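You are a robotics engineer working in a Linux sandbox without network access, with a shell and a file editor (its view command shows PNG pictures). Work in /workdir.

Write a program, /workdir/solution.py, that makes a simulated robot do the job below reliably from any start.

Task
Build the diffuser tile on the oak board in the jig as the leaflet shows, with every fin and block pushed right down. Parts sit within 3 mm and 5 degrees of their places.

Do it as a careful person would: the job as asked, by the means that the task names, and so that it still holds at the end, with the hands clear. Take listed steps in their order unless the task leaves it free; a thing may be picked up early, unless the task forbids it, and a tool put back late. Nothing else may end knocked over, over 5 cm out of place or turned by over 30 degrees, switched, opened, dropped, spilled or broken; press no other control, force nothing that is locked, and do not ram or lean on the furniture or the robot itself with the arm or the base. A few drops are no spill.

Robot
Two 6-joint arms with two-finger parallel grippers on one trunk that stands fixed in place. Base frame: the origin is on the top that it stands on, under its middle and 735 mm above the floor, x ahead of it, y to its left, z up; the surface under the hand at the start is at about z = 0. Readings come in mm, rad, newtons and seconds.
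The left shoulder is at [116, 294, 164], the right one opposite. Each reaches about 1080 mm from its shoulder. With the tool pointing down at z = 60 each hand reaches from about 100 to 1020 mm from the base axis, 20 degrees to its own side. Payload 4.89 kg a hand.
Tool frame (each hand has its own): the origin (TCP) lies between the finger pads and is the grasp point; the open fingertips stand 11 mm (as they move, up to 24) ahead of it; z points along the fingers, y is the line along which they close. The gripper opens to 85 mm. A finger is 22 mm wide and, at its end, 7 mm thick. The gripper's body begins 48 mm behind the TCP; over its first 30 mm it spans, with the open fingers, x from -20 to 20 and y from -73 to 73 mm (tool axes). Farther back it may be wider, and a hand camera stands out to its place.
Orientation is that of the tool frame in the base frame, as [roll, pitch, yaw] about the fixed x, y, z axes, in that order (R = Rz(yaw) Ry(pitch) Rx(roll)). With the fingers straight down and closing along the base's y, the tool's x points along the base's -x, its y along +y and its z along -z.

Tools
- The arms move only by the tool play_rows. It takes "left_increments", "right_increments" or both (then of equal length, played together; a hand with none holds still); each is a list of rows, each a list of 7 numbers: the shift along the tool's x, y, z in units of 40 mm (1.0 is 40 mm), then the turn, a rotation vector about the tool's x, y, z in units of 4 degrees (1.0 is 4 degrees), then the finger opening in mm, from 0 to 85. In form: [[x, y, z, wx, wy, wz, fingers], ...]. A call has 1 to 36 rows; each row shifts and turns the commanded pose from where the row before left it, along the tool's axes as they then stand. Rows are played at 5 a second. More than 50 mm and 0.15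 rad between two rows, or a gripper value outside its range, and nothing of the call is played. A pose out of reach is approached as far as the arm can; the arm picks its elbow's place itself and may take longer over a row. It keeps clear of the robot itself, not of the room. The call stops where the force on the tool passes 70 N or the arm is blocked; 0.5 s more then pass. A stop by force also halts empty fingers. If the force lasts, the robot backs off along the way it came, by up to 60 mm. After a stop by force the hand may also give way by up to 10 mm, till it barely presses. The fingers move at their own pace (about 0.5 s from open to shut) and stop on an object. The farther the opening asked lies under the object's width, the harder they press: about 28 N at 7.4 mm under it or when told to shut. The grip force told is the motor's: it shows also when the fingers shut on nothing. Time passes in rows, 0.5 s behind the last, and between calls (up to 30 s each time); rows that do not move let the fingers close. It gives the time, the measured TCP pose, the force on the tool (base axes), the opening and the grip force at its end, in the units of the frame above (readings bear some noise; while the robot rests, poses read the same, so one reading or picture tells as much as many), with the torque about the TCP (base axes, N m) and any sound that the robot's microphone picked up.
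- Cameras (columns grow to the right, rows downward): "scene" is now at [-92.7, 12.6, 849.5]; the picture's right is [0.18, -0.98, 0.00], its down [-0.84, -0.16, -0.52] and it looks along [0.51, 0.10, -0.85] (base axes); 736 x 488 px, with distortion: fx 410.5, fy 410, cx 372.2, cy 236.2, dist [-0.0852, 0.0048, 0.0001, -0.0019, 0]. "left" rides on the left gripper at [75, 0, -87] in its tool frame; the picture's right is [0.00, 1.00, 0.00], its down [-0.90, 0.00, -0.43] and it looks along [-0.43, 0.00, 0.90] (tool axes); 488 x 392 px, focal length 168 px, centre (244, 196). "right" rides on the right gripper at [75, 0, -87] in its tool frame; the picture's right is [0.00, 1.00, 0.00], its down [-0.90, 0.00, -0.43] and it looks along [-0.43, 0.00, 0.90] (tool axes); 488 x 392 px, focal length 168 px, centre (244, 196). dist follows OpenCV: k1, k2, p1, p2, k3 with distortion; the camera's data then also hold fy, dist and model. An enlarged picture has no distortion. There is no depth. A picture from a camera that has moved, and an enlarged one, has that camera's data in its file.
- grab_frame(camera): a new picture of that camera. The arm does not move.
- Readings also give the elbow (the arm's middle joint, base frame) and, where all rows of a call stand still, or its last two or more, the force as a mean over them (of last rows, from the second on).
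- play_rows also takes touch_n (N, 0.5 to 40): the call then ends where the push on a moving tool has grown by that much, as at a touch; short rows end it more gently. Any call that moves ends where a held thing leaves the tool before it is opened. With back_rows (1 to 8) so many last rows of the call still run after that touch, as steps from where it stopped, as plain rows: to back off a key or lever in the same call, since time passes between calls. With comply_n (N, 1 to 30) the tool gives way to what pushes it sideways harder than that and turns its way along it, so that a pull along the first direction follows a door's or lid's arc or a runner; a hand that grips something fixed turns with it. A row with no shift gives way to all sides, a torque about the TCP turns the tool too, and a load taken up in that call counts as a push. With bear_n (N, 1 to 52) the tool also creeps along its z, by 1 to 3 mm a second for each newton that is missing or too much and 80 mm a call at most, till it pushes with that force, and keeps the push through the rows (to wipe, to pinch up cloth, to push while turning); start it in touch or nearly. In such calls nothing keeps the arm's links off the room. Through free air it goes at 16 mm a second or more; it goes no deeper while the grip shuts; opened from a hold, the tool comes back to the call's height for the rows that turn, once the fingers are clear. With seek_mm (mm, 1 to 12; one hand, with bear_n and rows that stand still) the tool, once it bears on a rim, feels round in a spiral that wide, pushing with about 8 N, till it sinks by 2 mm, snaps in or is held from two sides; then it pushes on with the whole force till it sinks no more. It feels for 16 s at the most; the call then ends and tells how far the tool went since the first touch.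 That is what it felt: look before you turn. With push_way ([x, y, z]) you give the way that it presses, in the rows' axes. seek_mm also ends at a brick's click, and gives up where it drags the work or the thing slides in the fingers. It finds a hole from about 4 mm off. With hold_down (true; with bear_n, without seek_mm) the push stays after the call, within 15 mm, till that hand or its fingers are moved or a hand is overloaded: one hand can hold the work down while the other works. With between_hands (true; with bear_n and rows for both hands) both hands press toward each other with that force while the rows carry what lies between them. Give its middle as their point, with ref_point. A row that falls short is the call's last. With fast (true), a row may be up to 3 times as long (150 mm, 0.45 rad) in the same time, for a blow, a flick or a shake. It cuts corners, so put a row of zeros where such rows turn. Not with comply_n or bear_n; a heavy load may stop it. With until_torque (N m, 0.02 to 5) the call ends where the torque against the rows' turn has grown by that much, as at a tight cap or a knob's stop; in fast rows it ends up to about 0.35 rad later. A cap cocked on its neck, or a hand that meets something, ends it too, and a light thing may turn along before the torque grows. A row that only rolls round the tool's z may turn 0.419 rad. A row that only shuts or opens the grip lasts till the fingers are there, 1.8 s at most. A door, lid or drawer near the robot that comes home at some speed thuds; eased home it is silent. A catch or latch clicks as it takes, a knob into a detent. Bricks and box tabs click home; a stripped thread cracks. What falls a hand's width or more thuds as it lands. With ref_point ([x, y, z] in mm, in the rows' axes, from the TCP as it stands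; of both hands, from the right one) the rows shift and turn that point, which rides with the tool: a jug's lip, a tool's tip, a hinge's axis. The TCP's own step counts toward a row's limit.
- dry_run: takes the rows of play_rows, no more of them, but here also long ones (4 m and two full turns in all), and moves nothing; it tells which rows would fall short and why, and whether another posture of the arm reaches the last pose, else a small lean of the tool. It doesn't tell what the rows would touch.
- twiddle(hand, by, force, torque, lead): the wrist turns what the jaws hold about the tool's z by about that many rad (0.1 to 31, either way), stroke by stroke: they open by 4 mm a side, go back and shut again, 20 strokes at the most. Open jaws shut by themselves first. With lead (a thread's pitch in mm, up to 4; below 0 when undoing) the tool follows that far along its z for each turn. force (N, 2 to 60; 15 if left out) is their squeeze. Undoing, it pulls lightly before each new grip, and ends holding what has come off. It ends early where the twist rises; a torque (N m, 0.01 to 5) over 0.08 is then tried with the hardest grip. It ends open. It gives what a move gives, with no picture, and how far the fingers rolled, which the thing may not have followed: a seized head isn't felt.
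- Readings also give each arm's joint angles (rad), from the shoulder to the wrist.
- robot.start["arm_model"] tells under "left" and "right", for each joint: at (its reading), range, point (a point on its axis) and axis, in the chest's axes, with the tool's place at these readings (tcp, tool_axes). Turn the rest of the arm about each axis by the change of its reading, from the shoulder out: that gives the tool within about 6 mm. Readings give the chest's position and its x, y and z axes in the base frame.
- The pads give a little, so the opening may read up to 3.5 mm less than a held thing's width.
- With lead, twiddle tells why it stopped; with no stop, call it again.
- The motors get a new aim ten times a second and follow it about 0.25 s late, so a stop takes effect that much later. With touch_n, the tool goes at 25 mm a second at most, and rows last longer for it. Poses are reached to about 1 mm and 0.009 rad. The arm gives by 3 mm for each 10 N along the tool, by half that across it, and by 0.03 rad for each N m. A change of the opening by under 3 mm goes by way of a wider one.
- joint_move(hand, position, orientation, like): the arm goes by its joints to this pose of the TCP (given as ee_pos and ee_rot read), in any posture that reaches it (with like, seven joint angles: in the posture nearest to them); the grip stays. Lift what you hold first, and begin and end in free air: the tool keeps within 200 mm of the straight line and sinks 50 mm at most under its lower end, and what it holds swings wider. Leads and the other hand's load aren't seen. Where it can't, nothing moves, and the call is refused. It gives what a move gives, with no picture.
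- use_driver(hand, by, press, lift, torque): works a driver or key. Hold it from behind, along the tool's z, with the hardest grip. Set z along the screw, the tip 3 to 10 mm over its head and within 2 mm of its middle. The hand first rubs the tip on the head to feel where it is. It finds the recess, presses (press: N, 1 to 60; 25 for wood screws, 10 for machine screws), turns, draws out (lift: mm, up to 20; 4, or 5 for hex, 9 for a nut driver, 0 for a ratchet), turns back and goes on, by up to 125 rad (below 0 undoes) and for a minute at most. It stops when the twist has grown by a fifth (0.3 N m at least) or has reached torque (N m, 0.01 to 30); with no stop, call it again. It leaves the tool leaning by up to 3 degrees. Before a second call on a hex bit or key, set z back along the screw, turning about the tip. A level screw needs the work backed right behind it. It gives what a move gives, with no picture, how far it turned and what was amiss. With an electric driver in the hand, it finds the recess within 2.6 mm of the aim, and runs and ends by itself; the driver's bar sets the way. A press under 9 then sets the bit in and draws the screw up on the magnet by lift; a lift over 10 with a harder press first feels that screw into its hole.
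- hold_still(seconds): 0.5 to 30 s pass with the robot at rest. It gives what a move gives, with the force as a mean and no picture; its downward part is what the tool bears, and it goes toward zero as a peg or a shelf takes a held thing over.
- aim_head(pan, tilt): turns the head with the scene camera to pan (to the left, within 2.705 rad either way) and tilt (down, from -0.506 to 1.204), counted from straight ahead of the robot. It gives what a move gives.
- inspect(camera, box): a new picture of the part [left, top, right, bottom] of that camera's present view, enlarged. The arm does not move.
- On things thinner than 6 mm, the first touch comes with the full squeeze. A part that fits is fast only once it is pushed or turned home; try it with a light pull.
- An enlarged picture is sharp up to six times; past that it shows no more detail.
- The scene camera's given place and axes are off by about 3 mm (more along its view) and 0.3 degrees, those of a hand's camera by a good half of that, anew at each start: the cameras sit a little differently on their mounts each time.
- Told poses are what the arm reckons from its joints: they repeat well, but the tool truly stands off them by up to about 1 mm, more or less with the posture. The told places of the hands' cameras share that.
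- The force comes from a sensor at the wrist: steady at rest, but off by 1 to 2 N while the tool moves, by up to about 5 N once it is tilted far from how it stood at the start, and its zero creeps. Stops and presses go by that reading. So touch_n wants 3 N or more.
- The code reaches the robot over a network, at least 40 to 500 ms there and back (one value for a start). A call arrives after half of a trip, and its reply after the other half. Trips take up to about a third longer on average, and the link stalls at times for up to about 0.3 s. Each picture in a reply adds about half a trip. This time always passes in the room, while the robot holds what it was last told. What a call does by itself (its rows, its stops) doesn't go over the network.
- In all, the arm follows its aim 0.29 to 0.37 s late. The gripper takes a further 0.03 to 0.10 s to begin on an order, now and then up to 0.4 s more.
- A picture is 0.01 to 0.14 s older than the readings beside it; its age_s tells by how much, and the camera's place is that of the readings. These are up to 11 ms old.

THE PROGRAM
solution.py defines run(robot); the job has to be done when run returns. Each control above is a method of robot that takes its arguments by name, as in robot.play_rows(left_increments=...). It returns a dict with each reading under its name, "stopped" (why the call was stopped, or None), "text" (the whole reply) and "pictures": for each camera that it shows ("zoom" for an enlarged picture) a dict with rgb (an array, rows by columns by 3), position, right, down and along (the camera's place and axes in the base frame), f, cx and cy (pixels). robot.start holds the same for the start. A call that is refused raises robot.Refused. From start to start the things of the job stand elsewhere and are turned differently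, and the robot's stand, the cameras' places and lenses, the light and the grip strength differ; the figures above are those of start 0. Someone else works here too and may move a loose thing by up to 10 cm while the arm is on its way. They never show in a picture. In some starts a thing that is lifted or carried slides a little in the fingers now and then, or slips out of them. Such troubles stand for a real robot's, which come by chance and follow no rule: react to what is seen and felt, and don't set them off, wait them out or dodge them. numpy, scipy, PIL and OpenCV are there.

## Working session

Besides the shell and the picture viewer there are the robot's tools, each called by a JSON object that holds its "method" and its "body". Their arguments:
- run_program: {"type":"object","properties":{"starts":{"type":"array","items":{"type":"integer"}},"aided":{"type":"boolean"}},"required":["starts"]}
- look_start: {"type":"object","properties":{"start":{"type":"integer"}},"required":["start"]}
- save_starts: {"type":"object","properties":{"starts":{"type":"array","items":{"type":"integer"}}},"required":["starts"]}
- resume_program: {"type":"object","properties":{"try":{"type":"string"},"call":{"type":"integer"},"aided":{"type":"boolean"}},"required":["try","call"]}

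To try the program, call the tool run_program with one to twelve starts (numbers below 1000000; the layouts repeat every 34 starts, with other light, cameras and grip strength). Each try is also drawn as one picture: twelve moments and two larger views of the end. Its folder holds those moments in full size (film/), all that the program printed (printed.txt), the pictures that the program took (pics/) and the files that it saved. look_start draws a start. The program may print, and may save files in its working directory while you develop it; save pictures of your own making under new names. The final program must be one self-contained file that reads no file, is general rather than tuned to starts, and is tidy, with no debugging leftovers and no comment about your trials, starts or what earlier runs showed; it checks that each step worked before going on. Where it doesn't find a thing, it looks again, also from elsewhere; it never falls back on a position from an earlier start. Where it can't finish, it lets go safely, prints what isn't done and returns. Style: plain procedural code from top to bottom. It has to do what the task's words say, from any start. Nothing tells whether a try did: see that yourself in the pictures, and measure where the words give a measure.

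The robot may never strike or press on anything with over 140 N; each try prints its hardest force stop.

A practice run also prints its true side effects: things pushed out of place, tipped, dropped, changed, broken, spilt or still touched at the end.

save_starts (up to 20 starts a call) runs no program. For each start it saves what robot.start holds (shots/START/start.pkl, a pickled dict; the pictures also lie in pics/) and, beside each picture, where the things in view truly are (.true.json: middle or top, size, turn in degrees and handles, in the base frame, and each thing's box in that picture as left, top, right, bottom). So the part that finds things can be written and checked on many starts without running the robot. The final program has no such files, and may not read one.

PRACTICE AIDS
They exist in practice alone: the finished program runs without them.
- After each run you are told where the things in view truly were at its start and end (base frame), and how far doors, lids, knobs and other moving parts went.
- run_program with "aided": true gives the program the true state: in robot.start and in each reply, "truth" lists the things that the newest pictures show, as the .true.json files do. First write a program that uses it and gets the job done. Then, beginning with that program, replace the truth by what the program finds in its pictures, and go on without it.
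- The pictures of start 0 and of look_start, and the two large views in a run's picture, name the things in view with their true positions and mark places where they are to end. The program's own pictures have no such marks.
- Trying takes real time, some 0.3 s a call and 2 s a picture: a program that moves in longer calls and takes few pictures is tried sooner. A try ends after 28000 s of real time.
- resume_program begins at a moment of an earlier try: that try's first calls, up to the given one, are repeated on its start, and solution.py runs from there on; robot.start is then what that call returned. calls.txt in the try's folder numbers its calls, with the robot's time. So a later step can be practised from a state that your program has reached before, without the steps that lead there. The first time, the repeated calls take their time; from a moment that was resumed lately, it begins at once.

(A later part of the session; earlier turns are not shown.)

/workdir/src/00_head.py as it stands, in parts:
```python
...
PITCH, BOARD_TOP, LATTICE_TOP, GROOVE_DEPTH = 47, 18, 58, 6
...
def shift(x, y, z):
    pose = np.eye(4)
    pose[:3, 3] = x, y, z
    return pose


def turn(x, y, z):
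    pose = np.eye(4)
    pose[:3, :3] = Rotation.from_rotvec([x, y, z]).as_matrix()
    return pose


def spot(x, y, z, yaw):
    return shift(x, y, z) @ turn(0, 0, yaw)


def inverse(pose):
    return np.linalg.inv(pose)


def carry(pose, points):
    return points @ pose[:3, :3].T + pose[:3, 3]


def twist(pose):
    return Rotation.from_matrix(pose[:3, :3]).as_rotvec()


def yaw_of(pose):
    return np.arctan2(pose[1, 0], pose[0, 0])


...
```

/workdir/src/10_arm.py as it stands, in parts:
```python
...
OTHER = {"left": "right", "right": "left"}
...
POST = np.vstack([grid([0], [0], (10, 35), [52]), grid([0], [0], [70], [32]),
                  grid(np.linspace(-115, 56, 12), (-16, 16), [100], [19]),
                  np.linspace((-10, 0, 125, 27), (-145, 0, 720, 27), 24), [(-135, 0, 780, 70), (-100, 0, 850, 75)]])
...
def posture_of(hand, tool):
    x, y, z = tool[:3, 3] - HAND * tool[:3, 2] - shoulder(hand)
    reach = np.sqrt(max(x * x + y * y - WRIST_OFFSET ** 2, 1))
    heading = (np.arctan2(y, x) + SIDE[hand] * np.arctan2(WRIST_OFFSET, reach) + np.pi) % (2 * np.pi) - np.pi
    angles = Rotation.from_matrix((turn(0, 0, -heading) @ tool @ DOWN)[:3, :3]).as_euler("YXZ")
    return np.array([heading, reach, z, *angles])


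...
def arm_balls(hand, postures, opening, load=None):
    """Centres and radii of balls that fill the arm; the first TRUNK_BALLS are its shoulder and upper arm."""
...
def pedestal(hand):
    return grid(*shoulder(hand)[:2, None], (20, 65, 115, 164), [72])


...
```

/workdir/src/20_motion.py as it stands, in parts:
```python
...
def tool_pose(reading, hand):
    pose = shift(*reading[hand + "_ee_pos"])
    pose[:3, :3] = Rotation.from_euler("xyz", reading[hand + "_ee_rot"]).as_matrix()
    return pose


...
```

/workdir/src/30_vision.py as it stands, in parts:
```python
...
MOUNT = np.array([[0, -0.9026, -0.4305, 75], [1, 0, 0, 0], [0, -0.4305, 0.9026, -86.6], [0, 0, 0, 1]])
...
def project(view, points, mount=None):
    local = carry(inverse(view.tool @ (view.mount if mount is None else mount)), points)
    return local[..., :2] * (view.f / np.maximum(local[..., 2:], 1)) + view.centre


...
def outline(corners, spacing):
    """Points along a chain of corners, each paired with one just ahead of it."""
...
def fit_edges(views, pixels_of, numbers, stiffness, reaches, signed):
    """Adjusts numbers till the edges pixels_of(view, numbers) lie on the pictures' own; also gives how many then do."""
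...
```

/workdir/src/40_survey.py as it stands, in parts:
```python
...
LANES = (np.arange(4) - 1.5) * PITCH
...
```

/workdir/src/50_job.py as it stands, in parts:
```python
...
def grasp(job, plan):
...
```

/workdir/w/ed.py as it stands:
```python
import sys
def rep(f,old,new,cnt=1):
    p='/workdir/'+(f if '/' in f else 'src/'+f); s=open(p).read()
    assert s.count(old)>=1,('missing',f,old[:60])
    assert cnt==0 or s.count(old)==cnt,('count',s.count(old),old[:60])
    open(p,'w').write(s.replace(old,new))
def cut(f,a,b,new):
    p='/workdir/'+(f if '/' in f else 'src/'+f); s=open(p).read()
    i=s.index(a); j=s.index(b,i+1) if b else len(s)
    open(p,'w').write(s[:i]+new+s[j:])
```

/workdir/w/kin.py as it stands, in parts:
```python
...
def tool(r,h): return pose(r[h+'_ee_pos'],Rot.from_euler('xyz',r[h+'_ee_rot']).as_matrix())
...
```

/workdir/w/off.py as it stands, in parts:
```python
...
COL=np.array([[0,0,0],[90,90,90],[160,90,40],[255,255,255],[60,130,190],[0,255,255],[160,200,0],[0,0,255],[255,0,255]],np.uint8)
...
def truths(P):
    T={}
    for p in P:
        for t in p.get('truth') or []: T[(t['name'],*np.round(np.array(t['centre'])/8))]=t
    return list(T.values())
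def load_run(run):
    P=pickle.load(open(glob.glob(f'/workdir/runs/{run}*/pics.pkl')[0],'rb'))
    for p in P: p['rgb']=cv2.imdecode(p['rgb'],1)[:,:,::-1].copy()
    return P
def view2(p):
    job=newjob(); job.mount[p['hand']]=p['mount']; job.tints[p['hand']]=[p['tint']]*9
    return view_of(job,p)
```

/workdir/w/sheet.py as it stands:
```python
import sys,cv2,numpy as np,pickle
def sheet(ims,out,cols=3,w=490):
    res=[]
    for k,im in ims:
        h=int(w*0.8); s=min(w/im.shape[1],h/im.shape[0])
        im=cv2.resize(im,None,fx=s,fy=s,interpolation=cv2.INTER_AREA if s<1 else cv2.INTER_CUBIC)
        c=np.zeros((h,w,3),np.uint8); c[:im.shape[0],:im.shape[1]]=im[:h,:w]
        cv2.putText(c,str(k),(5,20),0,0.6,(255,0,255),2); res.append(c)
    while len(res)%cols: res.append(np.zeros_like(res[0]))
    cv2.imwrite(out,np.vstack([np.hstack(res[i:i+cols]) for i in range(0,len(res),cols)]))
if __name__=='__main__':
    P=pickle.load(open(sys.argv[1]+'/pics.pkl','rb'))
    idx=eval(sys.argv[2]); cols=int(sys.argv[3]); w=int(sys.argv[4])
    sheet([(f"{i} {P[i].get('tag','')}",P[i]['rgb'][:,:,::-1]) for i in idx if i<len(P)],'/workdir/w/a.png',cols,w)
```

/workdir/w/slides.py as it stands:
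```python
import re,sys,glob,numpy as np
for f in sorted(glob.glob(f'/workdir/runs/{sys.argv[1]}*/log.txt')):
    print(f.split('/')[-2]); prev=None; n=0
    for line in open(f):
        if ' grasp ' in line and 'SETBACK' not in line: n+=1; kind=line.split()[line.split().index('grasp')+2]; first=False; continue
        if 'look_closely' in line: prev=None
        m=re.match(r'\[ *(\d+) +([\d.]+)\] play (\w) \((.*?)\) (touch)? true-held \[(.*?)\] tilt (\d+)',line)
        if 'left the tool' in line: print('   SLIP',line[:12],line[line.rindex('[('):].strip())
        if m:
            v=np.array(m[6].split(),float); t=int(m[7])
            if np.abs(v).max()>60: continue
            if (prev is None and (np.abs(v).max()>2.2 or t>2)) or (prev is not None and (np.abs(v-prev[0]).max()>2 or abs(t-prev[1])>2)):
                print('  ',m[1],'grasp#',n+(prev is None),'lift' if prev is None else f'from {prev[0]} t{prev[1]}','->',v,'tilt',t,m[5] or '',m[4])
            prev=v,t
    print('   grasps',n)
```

```bash
cd /workdir
cd w && cat > t11.py <<'E'
from off import *
import sys
np.set_printoptions(precision=2)
grooves=np.vstack([outline([(x, y + side, BOARD_TOP) for x, side in ((-84, -3.45), (84, -3.45), (84, 3.45), (-84, 3.45),(-84, -3.45))], 11) for y in LANES])
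for run,B in (('014_start72',(326.5,28.8,-90.3)),):
  P=load_run(run)
  ks=[k for k in range(20) if k<len(P) and P[k]['window'] and np.allclose(P[k]['mount'],MOUNT)]
  views=[view2(P[k]) for k in ks]
  print(P[ks[-1]+1]['mount'][:3,3],np.degrees(twist(inverse(MOUNT)@P[ks[-1]+1]['mount'])),[v.tool[:3,3] for v in views])
  board0=spot(B[0],B[1],0,np.radians(B[2]))
  def poses(n): return board0@spot(*n[:3],n[3]/100),MOUNT@shift(*n[4:7])@turn(*n[7:10]/200)
  def pixels_of(view,n):
        b,m=poses(n); return project(view,carry(b,grooves),m)
  for reaches in ((16,),(16,12),(16,12,8,5),(16,12,8,5,3,3),(16,12,8,5,3,3,3,3)):
    n,share=fit_edges(views,pixels_of,np.zeros(10),np.r_[0,0,0.5,0,[0.2]*6],reaches,True)
    b,m=poses(n)
    print(run,b[:3,3],np.degrees(yaw_of(b)).round(2),'shift',n[4:7],'rot',np.degrees(n[7:10]/200),'share %.2f'%share)
np.set_printoptions(precision=0)
for run,k,z in (('014_start78',39,82.3),('014_start78',40,76.7),('014_start78',48,75.7),('014_start78',50,35.5)):
    p=load_run(run)[k]; h=p['hand']; T=tool_pose(p['r'],h); T[2,3]=z
    c,r,_=arm_balls(h,posture_of(h,T)[None],62); c=c[0]; po=posture_of(OTHER[h],tool_pose(p['r'],OTHER[h])); o,ro,_=arm_balls(OTHER[h],po[None],85)
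    G={}
    for name,B in (('other',np.c_[o[0],ro]),('ped',pedestal(OTHER[h])),('post',POST)):
        D=np.linalg.norm(c[:,None]-B[:,:3],axis=2)-r[:,None]-B[:,3]; G[name]=(D.min().round(),*map(int,np.unravel_index(D.argmin(),D.shape)))
    print(k,z,G,len(c),np.degrees(po[0]).round(),np.degrees(posture_of(h,T)[[0,5]]))
E
python3 t11.py; grep -B2 -A3 "SETBACK" ../runs/014_start68/log.txt ../runs/014_start71/log.txt | cut -c20-200; head -1 ../runs/014_start78/log.txt; grep survey ../runs/014_start78/log.txt
```

```text
[ 75.23   0.61 -87.97] [-0.03 -0.47  1.47] [array([327.1,  28.4, 140.6]), array([327.1,  28.3, 140.4]), array([327.2,  28.4, 140.1]), array([327.2,  28.5, 139.9])]
014_start72 [325.13  30.07  -0.53] -91.57 shift [ 0.01 -0.2  -1.1 ] rot [-0.14 -0.34  1.38] share 0.93
014_start72 [325.1   30.03  -0.6 ] -91.42 shift [-0.08 -0.27 -1.11] rot [-0.16 -0.29  1.25] share 0.94
014_start72 [325.02  30.03  -0.58] -91.28 shift [-0.14  0.33 -1.39] rot [-0.04 -0.25  1.1 ] share 0.97
014_start72 [325.02  30.05  -0.7 ] -91.73 shift [ 0.63  0.39 -1.33] rot [-0.03 -0.48  1.48] share 0.99
014_start72 [325.02  30.05  -0.71] -91.73 shift [ 0.62  0.38 -1.33] rot [-0.03 -0.48  1.48] share 0.99
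39 82.3 {'other': (np.float64(65.0), 48, 0), 'ped': (np.float64(22.0), 50, 3), 'post': (np.float64(85.0), 9, 41)} 55 111.0 [-79.   1.]
40 76.7 {'other': (np.float64(60.0), 48, 0), 'ped': (np.float64(21.0), 50, 3), 'post': (np.float64(83.0), 9, 41)} 55 111.0 [-78.   7.]
48 75.7 {'other': (np.float64(58.0), 48, 0), 'ped': (np.float64(22.0), 50, 3), 'post': (np.float64(83.0), 9, 41)} 55 108.0 [-78.   7.]
50 35.5 {'other': (np.float64(67.0), 48, 0), 'ped': (np.float64(21.0), 51, 3), 'post': (np.float64(68.0), 9, 41)} 55 108.0 [-78.  10.]
/log.txt-[324  621.2] press_home red block of the middle row -0.2
/log.txt-[327  626.6] look_closely #51 l y(938.7,16.6,0.0,82.4) err[-1.3 -0.4  0. ] 0
/log.txt:[329  633.5] SETBACK in grasp the arm does not get down to the yellow part [('left', '(932.9,17.4,34.7,172.4)', 62.7)]
/log.txt-[335  646.8] look_closely #52 l y(942.1,16.5,0.0,81.6) err[ 2.1 -0.5  0. ] -0
/log.txt-[339  656.9] play l (936.3,17.3,114.7,-8.4)  true-held [-0.7  0.  -1.1] tilt 0 z[80.0, 107.0]
/log.txt-[339  656.9] grasp l yellow (936.3,17.3,34.7,-8.4) tilt 15 open 62 gap 4 w 39.9 RELAY

/log.txt-[178  345.1] press_home walnut fin 4 -0.2
/log.txt-[180  348.3] look_closely #31 l y(215.8,-330.9,0.0,80.9) err[-0.2  2.1  0. ] 5
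/log.txt:[183  355.2] SETBACK in grasp the fingers did not close on the yellow part [('left', '(215.8,-330.9,35.5,170.9)', 0.0)]
/log.txt-[187  362.0] look_closely #32 l NOT SEEN yellow(215.8,-330.9,0.0,80.9){'name': 'short yellow block', 'centre': [203.0, -409.0, 13.0], 'size': [40.0, 40.0, 26.0], 'yaw': 166
/log.txt-[193  381.8] look_closely #33 r y(152.5,285.3,0.0,88.1) err[2.5 2.3 0. ] -1
/log.txt-[197  392.4] play r (152.5,285.3,115.5,-91.9)  true-held [ 2.9  0.5 -0.3] tilt 0 z[80.0, 106.0]
[ 29   70.0] survey board (471.5,-176.0,0.0,-0.4) leaf ['(302.6,64.4,0.0,10.8)', '(796.4,68.0,0.0,-179.5)'] b(261.0,-189.3,6.0,162.5) w(743.2,-215.2,6.0,90.4) t(846.6,-196.8,0.0,76.6) t(924.6,-136.6,0.0,64.3) t(726.5,-351.5,0.0,13.9) r(792.0,-84.7,0.0,54.7) r(925.2,-225.4,0.0,40.2)
[ 29   70.0] survey board (471.5,-176.0,0.0,-0.4) leaf ['(302.6,64.4,0.0,10.8)', '(796.4,68.0,0.0,-179.5)'] b(261.0,-189.3,6.0,162.5) w(743.2,-215.2,6.0,90.4) t(846.6,-196.8,0.0,76.6) t(924.6,-136.6,0.0,64.3) t(726.5,-351.5,0.0,13.9) r(792.0,-84.7,0.0,54.7) r(925.2,-225.4,0.0,40.2)
```

```bash
cd /workdir/w && cat > t14.py <<'E'
from off import *
P=load_run('014_start78'); ims=[]
for k in (8,10,56,57):
    p=P[k]; v=view2(p); print(k,p['hand'],p['tint'],v.tool[:3,3])
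    ims.append(np.vstack([p['rgb'][:260,:,::-1],COL[v.shades][:260]]))
cv2.imwrite('o.png',np.vstack([np.hstack(ims[:2]),np.hstack(ims[2:])]))
for t in truths(P):
    if 'yellow' in t['name'] and t['centre'][2]<14: print(t['centre'])
E
python3 t14.py
```

```text
8 right [1.  1.  0.9] [ -26.3 -131.1  400.3]
10 right [1.  1.  0.9] [ 738.9 -145.4  399.6]
56 left [1. 1. 1.] [671.3  16.2 330.4]
57 left [1. 1. 1.] [   5.  -236.9  330.4]
[67.0, -284.0, 13.0]
[44.0, -103.0, 13.0]
[88.0, -137.0, 13.0]
```

View /workdir/w/o.png

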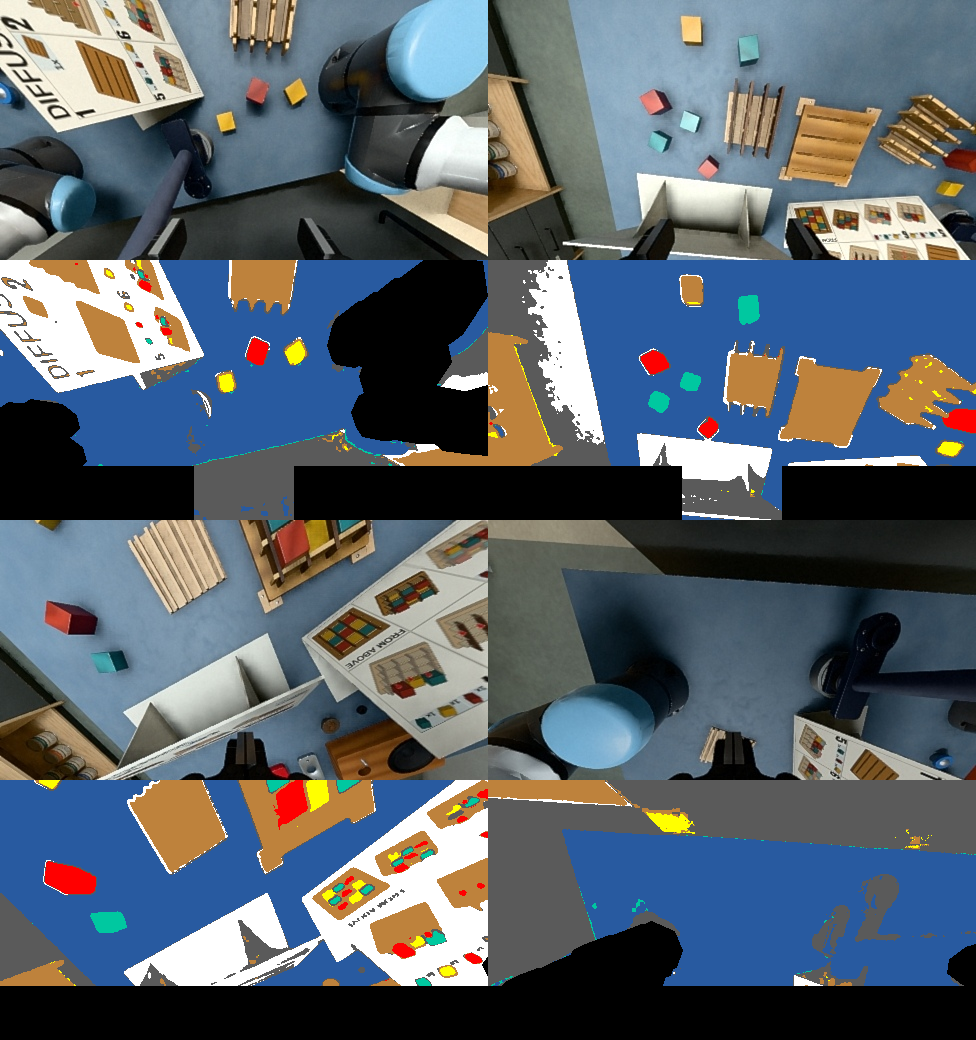

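```bash
cd /workdir && cat src/00_head.py src/10_arm.py src/20_motion.py
```

```text
"""Builds the diffuser tile: birch fins, walnut fins, then the blocks row by row from the back.

Lengths are in mm and angles in rad. A pose is a 4 x 4 matrix, in the base frame unless it is said otherwise.
The board's own x runs along its grooves to the right, and its y to the back, as the leaflet shows it.
"""
import itertools
from types import SimpleNamespace as Record

import cv2
import numpy as np
from scipy.optimize import least_squares
from scipy.spatial.transform import Rotation

ROWS = {"back": ("teal", "yellow", "red"), "middle": ("yellow", "red", "teal"), "front": ("red", "teal", "yellow")}
SIZE = {"birch": (167, 6, 46), "walnut": (167, 6, 40), "yellow": (40, 40, 26), "teal": (40, 40, 46), "red": (40, 40, 64)}
FINS, BLOCKS = ("birch", "walnut"), ("yellow", "teal", "red")
PITCH, BOARD_TOP, LATTICE_TOP, GROOVE_DEPTH = 47, 18, 58, 6
RACK_PITCH, RACK_FLOOR = 36, 6
# The room: a door stands just beyond the table's left end, at this x of the board; elsewhere an elbow may overhang it.
DOOR, TABLE_BEHIND, ROOM_BEHIND = -672, 190, 340


class Setback(Exception):
    """A step did not work."""


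# ---------------------------------------------------------------- geometry

DOWN = np.diag([-1.0, 1.0, -1.0, 1.0])


def shift(x, y, z):
    pose = np.eye(4)
    pose[:3, 3] = x, y, z
    return pose


def turn(x, y, z):
    pose = np.eye(4)
    pose[:3, :3] = Rotation.from_rotvec([x, y, z]).as_matrix()
    return pose


def spot(x, y, z, yaw):
    return shift(x, y, z) @ turn(0, 0, yaw)


def inverse(pose):
    return np.linalg.inv(pose)


def carry(pose, points):
    return points @ pose[:3, :3].T + pose[:3, 3]


def twist(pose):
    return Rotation.from_matrix(pose[:3, :3]).as_rotvec()


def yaw_of(pose):
    return np.arctan2(pose[1, 0], pose[0, 0])


def distance(a, b):
    return np.linalg.norm(a[:2, 3] - b[:2, 3])


def between(a, b, share):
    step = inverse(a) @ b
    return a @ shift(*share * step[:3, 3]) @ turn(*share * twist(step))


def grid(*axes):
    return np.stack(np.meshgrid(*axes, indexing="ij"), -1).reshape(-1, len(axes)).astype(float)


def box(length, width, height):
    """The corners of a box whose origin is the middle of its underside."""
    return grid([-length / 2, length / 2], [-width / 2, width / 2], [0, height])


# ---------------------------------------------------------------- the arms and the room they need
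# A posture is (heading, reach, height, pitch, lean, roll): the wrist's place in the arm's plane and its three angles.

SIDE = {"left": 1, "right": -1}
OTHER = {"left": "right", "right": "left"}
UPPER_ARM, FOREARM, WRIST_LINK, WRIST_OFFSET, HAND = 425, 392, 100, 134, 242
AMPLE = 50
LEAFLET = np.array([[x, y, z] for x in (-210, 210) for y, z in ((-97, 0), (54, 265), (97, 0))], float)
WAYS = np.vstack([np.delete(grid(*[(-1, 0, 1)] * 3), 13, 0), grid((-1, 0, 1), [-0.87], [0.495]), [[0, 0.987, 0.16]]])
WAYS /= np.linalg.norm(WAYS, axis=1, keepdims=True)
POST = np.vstack([grid([0], [0], (10, 35), [52]), grid([0], [0], [70], [32]),
                  grid(np.linspace(-115, 56, 12), (-16, 16), [100], [19]),
                  np.linspace((-10, 0, 125, 27), (-145, 0, 720, 27), 24), [(-135, 0, 780, 70), (-100, 0, 850, 75)]])


def shoulder(hand):
    return np.array([60.0, 420.0 * SIDE[hand], 164.0])


def fingertip(opening):
    """How far the fingertips stand ahead of the TCP."""
    return np.interp(opening, (0, 28, 40, 60, 85), (24, 23.7, 22.5, 19, 11))


def posture_of(hand, tool):
    x, y, z = tool[:3, 3] - HAND * tool[:3, 2] - shoulder(hand)
    reach = np.sqrt(max(x * x + y * y - WRIST_OFFSET ** 2, 1))
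    heading = (np.arctan2(y, x) + SIDE[hand] * np.arctan2(WRIST_OFFSET, reach) + np.pi) % (2 * np.pi) - np.pi
    angles = Rotation.from_matrix((turn(0, 0, -heading) @ tool @ DOWN)[:3, :3]).as_euler("YXZ")
    return np.array([heading, reach, z, *angles])


def skeleton(hand, postures):
    """For many postures: points along the arm, the tool's poses, and whether the joints allow them."""
    heading, reach, height, pitch, lean, roll = postures.T
    out, rise = reach - WRIST_LINK * np.cos(pitch), height + WRIST_LINK * np.sin(pitch)
    elbow = np.arccos(np.clip((out ** 2 + rise ** 2 - UPPER_ARM ** 2 - FOREARM ** 2) / (2 * UPPER_ARM * FOREARM), -1, 1))
    lift = np.arctan2(out, rise) - np.arctan2(FOREARM * np.sin(elbow), UPPER_ARM + FOREARM * np.cos(elbow))
    joints = np.stack([heading, lift, elbow, lift + elbow - pitch, lean, roll], 1)
    allowed = ((joints > (-2.9, -1.6, 0.1, -1.1, -1.1, -3.03)) & (joints < (2.9, 1.9, 2.72, 4.7, 1.1, 3.03))).all(1)
    plane = Rotation.from_rotvec(np.outer(heading, (0, 0, 1)))
    knee = UPPER_ARM * np.sin(lift), UPPER_ARM * np.cos(lift)
    stations = [(0, 0, 0), (0, 0, 142), (*knee, 138), (*knee, 7), (out, rise, 7), (out, rise, WRIST_OFFSET),
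                (reach, height, WRIST_OFFSET)]
    points = [shoulder(hand) + plane.apply(np.stack(np.broadcast_arrays(d, -SIDE[hand] * n, z, heading)[:3], 1))
              for d, z, n in stations]
    tools = np.tile(np.eye(4), (len(postures), 1, 1))
    tools[:, :3, :3] = (plane * Rotation.from_euler("YXZ", postures[:, 3:])).as_matrix() @ DOWN[:3, :3]
    tools[:, :3, 3] = points[-1] + HAND * tools[:, :3, 2]
    return points, tools, allowed


def hand_balls(opening, load):
    """Balls (x, y, z, radius) in the tool's frame that fill the hand and what it holds."""
    tip, side = fingertip(opening), opening / 2
    balls = [grid((-7, 0, 7), (-side - 4, side + 4), (tip - 4, tip - 12), [5]),
             grid((-6, 6), (-side - 5, side + 5), (tip - 22, tip - 32), [7]),
             grid([0], (-side - 12, side + 12), [tip - 52], [18]), grid([0], (-50, 50), [-66], [24]),
             grid([0], [0], (-88, -125, -165, -205), [42]), [(80, 0, -98, 30)]]
    if load:
        length, width, height = SIZE[load.part.kind]
        points = grid(np.linspace(-length / 2, length / 2, 7), (-width / 2, width / 2), (0, height))
        balls.append(np.c_[carry(load.pose, points), np.full(len(points), 2)])
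    return np.vstack(balls)


def arm_balls(hand, postures, opening, load=None):
    """Centres and radii of balls that fill the arm; the first TRUNK_BALLS are its shoulder and upper arm."""
    points, tools, allowed = skeleton(hand, postures)
    links = ((2, 64), (8, 54), (3, 60), (8, 44), (3, 48), (2, 48))
    centres = [a + (b - a) * (k + 1) / count for a, b, (count, _) in zip(points, points[1:], links) for k in range(count)]
    radii = [radius for count, radius in links for _ in range(count)]
    held = hand_balls(opening, load)
    carried = np.einsum("nij,mj->nmi", tools[:, :3, :3], held[:, :3]) + tools[:, None, :3, 3]
    return np.concatenate([np.stack(centres, 1), carried], 1), np.r_[radii, held[:, 3]], allowed


TRUNK_BALLS, LINK_BALLS = 10, 26


def pedestal(hand):
    return grid(*shoulder(hand)[:2, None], (20, 65, 115, 164), [72])


def standing_balls(job, hand):
    centres, radii, _ = arm_balls(hand, posture_of(hand, job.aim[hand])[None], job.opening[hand])
    return np.c_[centres[0], radii]


def ball_gaps(centres, radii, others, other_radii):
    apart = np.linalg.norm(centres[:, :, None] - others[..., None, :, :], axis=-1)
    return (apart - radii[:, None] - other_radii).min((1, 2))


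def clearance(job, hand, postures, opening, load=None, skip=None, alone=False):
    """The least gap around the arm in each posture, up to AMPLE; with alone, the other arm is left out."""
    centres, radii, allowed = arm_balls(hand, postures, opening, load)
    gaps = np.minimum(np.minimum(centres[..., 2], centres[..., 0] + job.room_behind) - radii, AMPLE)
    all_radii = np.broadcast_to(radii, gaps.shape)
    for thing in job.fixtures + job.parts:
        if thing is not skip and not (load and thing is load.part):
            local = carry(inverse(thing.pose), centres)
            near = (np.abs(local) < np.abs(thing.corners).max(0) + radii[:, None] + AMPLE).all(-1)
            outside = (local[near] @ WAYS.T - (thing.corners @ WAYS.T).max(0)).max(1)
            gaps[near] = np.minimum(gaps[near], outside - all_radii[near])
    robot = [POST, pedestal(OTHER[hand])] + ([] if alone else [standing_balls(job, OTHER[hand]) + (0, 0, 0, 15)])
    robot, own = np.vstack(robot), pedestal(hand)
    hand_part = centres[:, LINK_BALLS - 2:], radii[LINK_BALLS - 2:]
    gaps = np.min([gaps.min(1), ball_gaps(centres, radii, robot[:, :3], robot[:, 3]),
                   ball_gaps(*hand_part, own[:, :3], own[:, 3] + 10),
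                   ball_gaps(*hand_part, centres[:, :TRUNK_BALLS], radii[:TRUNK_BALLS] + 10)], 0)
    return np.where(allowed, gaps, -AMPLE)


def room_for(job, hand, tools, opening, **options):
    """The least gap over these poses of the tool, once the other arm has made way."""
    return clearance(job, hand, np.array([posture_of(hand, tool) for tool in tools]), opening, alone=True, **options).min()


# ---------------------------------------------------------------- moving

def tool_pose(reading, hand):
    pose = shift(*reading[hand + "_ee_pos"])
    pose[:3, :3] = Rotation.from_euler("xyz", reading[hand + "_ee_rot"]).as_matrix()
    return pose


def play(job, hand, tools, **options):
    """Plays the poses as rows. Returns whether a touch ended them; any other stop is a setback."""
    for first in range(0, len(tools), 36):
        batch = [job.aim[hand], *tools[first:first + 36]]
        steps = [inverse(a) @ b for a, b in zip(batch, batch[1:])]
        rows = [np.r_[step[:3, 3] / 40, np.degrees(twist(step)) / 4, job.opening[hand]].tolist() for step in steps]
        job.reading = job.robot.play_rows(**{hand + "_increments": rows}, **options)
        reached, stopped = tool_pose(job.reading, hand), job.reading["stopped"]
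        astray = np.linalg.norm(reached[:3, 3] - batch[-1][:3, 3]) > 12
        job.aim[hand] = reached if stopped or astray else batch[-1]
        if stopped and "as much as was asked" in stopped:
            return True
        if stopped:
            raise Setback(stopped)
    return False


def straight(job, hand, goal, stride=30, **options):
    step = inverse(job.aim[hand]) @ goal
    count = int(max(np.linalg.norm(step[:3, 3]) / stride, np.linalg.norm(twist(step)) / 0.12)) + 1
    return play(job, hand, [between(job.aim[hand], goal, (k + 1) / count) for k in range(count)], **options)


def set_fingers(job, hand, opening):
    if opening != job.opening[hand]:
        job.opening[hand] = opening
        play(job, hand, [job.aim[hand]] * 3)


def settle(job, hand, goal):
    """Goes the last short way to a pose in free air, and corrects the aim by what the arm reports."""
    for _ in range(3):
        if not np.allclose(job.aim[hand], goal, atol=1e-4):
            straight(job, hand, goal)
        reached = tool_pose(job.reading, hand)
        job.aim[hand] = between(goal, reached, 0.7)
        if np.abs(reached - goal)[:3, 3].max() < 0.8 and np.linalg.norm(twist(inverse(goal) @ reached)) < 0.012:
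            return


def leg(a, b, stride):
    """Postures from a to b, so close that no part of the hand goes much over stride from one to the next."""
    swing, reach, height, pitch, lean, roll = b - a
    travel = np.linalg.norm([swing * (max(a[1], b[1]) + WRIST_OFFSET), reach, height]) + HAND * np.hypot(pitch, lean)
    count = int(max(travel, 320 * (abs(swing + roll) + np.hypot(pitch, lean))) / stride) + 1
    return a + (b - a) * np.arange(1, count + 1)[:, None] / count


def stopovers(start, goal):
    """Postures to try on the way: above both ends at growing heights, then others at random."""
    for rise, end in itertools.product((0, 30, 70, 130, 220), (start, goal)):
        yield np.r_[end[:2], max(min(start[2], 400), min(goal[2], 400)) + rise, end[3:]]
    chance = np.random.default_rng(0)
    for attempt in range(900):
        share = np.clip(chance.uniform(-0.4, 1.4, 6), 0, 1)
        spread = np.array([0.5, 150, 150, 0.15, 0.15, 0.5]) * min(0.2 + attempt / 200, 1.3)
        yield start + (goal - start) * share + chance.normal(0, spread) + (0, 0, 50, 0, 0, 0)


def route(job, hand, goal):
    """Poses that lead the hand to a posture without touching anything, or None."""
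    def gaps(*postures):
        return clearance(job, hand, np.vstack(postures), job.opening[hand], job.load[hand])

    def free(a, b):
        found = gaps(a, leg(a, b, 15))
        along = np.arange(len(found)) / 2
        return (found >= np.minimum(np.minimum(found[0] + along, found[-1] + along[::-1]) - 2, 10)).all()

    def poses(stops):
        return list(skeleton(hand, np.vstack([np.vstack([leg(a, b, 42), b]) for a, b in zip(stops, stops[1:])]))[1])

    start = posture_of(hand, job.aim[hand])
    if gaps(goal)[0] <= 0:
        return None
    if free(start, goal):
        return poses([start, goal])
    sides = [[start]], [[goal]]
    for stop in stopovers(start, goal):
        if gaps(stop)[0] > 10:
            joined = []
            for ways in sides:
                nearest = sorted(ways, key=lambda way: 12 * len(way) + len(leg(way[-1], stop, 42)))[:3]
                way = next((way for way in nearest if free(way[-1], stop)), None)
                if way:
                    ways.append(way + [stop])
                    joined.append(ways[-1])
            if len(joined) == 2:
                return poses(joined[0] + joined[1][-2::-1])
    return None


def make_way(job, hand, postures):
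    """Stands the other arm upright, facing so that this one has room for these postures."""
    other = OTHER[hand]
    centres, radii, _ = arm_balls(hand, postures, 85)
    now = posture_of(other, job.aim[other])

    def gap(posture):
        balls, sizes, _ = arm_balls(other, posture[None], 85)
        return min(ball_gaps(centres, radii, balls[0], sizes).min(), 70)

    if now[2] > 650 and gap(now) >= 70:
        return
    stands = [np.array([now[0] + swing, reach, 716, 0, 0, 0]) for swing in np.arange(-12, 13) / 4 for reach in (170, 280)]
    for stand in sorted(stands, key=lambda s: 10 * abs(s[0] - now[0]) + s[1] / 100 - gap(s)):
        if clearance(job, other, leg(np.r_[now[0], stand[1:]], stand, 20), 85, alone=True).min() > 5:
            tools = route(job, other, stand)
            if tools is not None:
                play(job, other, tools)
                return


def travel(job, hand, goal):
    """Takes the hand through free air to a pose."""
    tools = route(job, hand, posture_of(hand, goal))
    if tools is None:
        raise Setback("no free way")
    play(job, hand, tools)
    settle(job, hand, goal)
```

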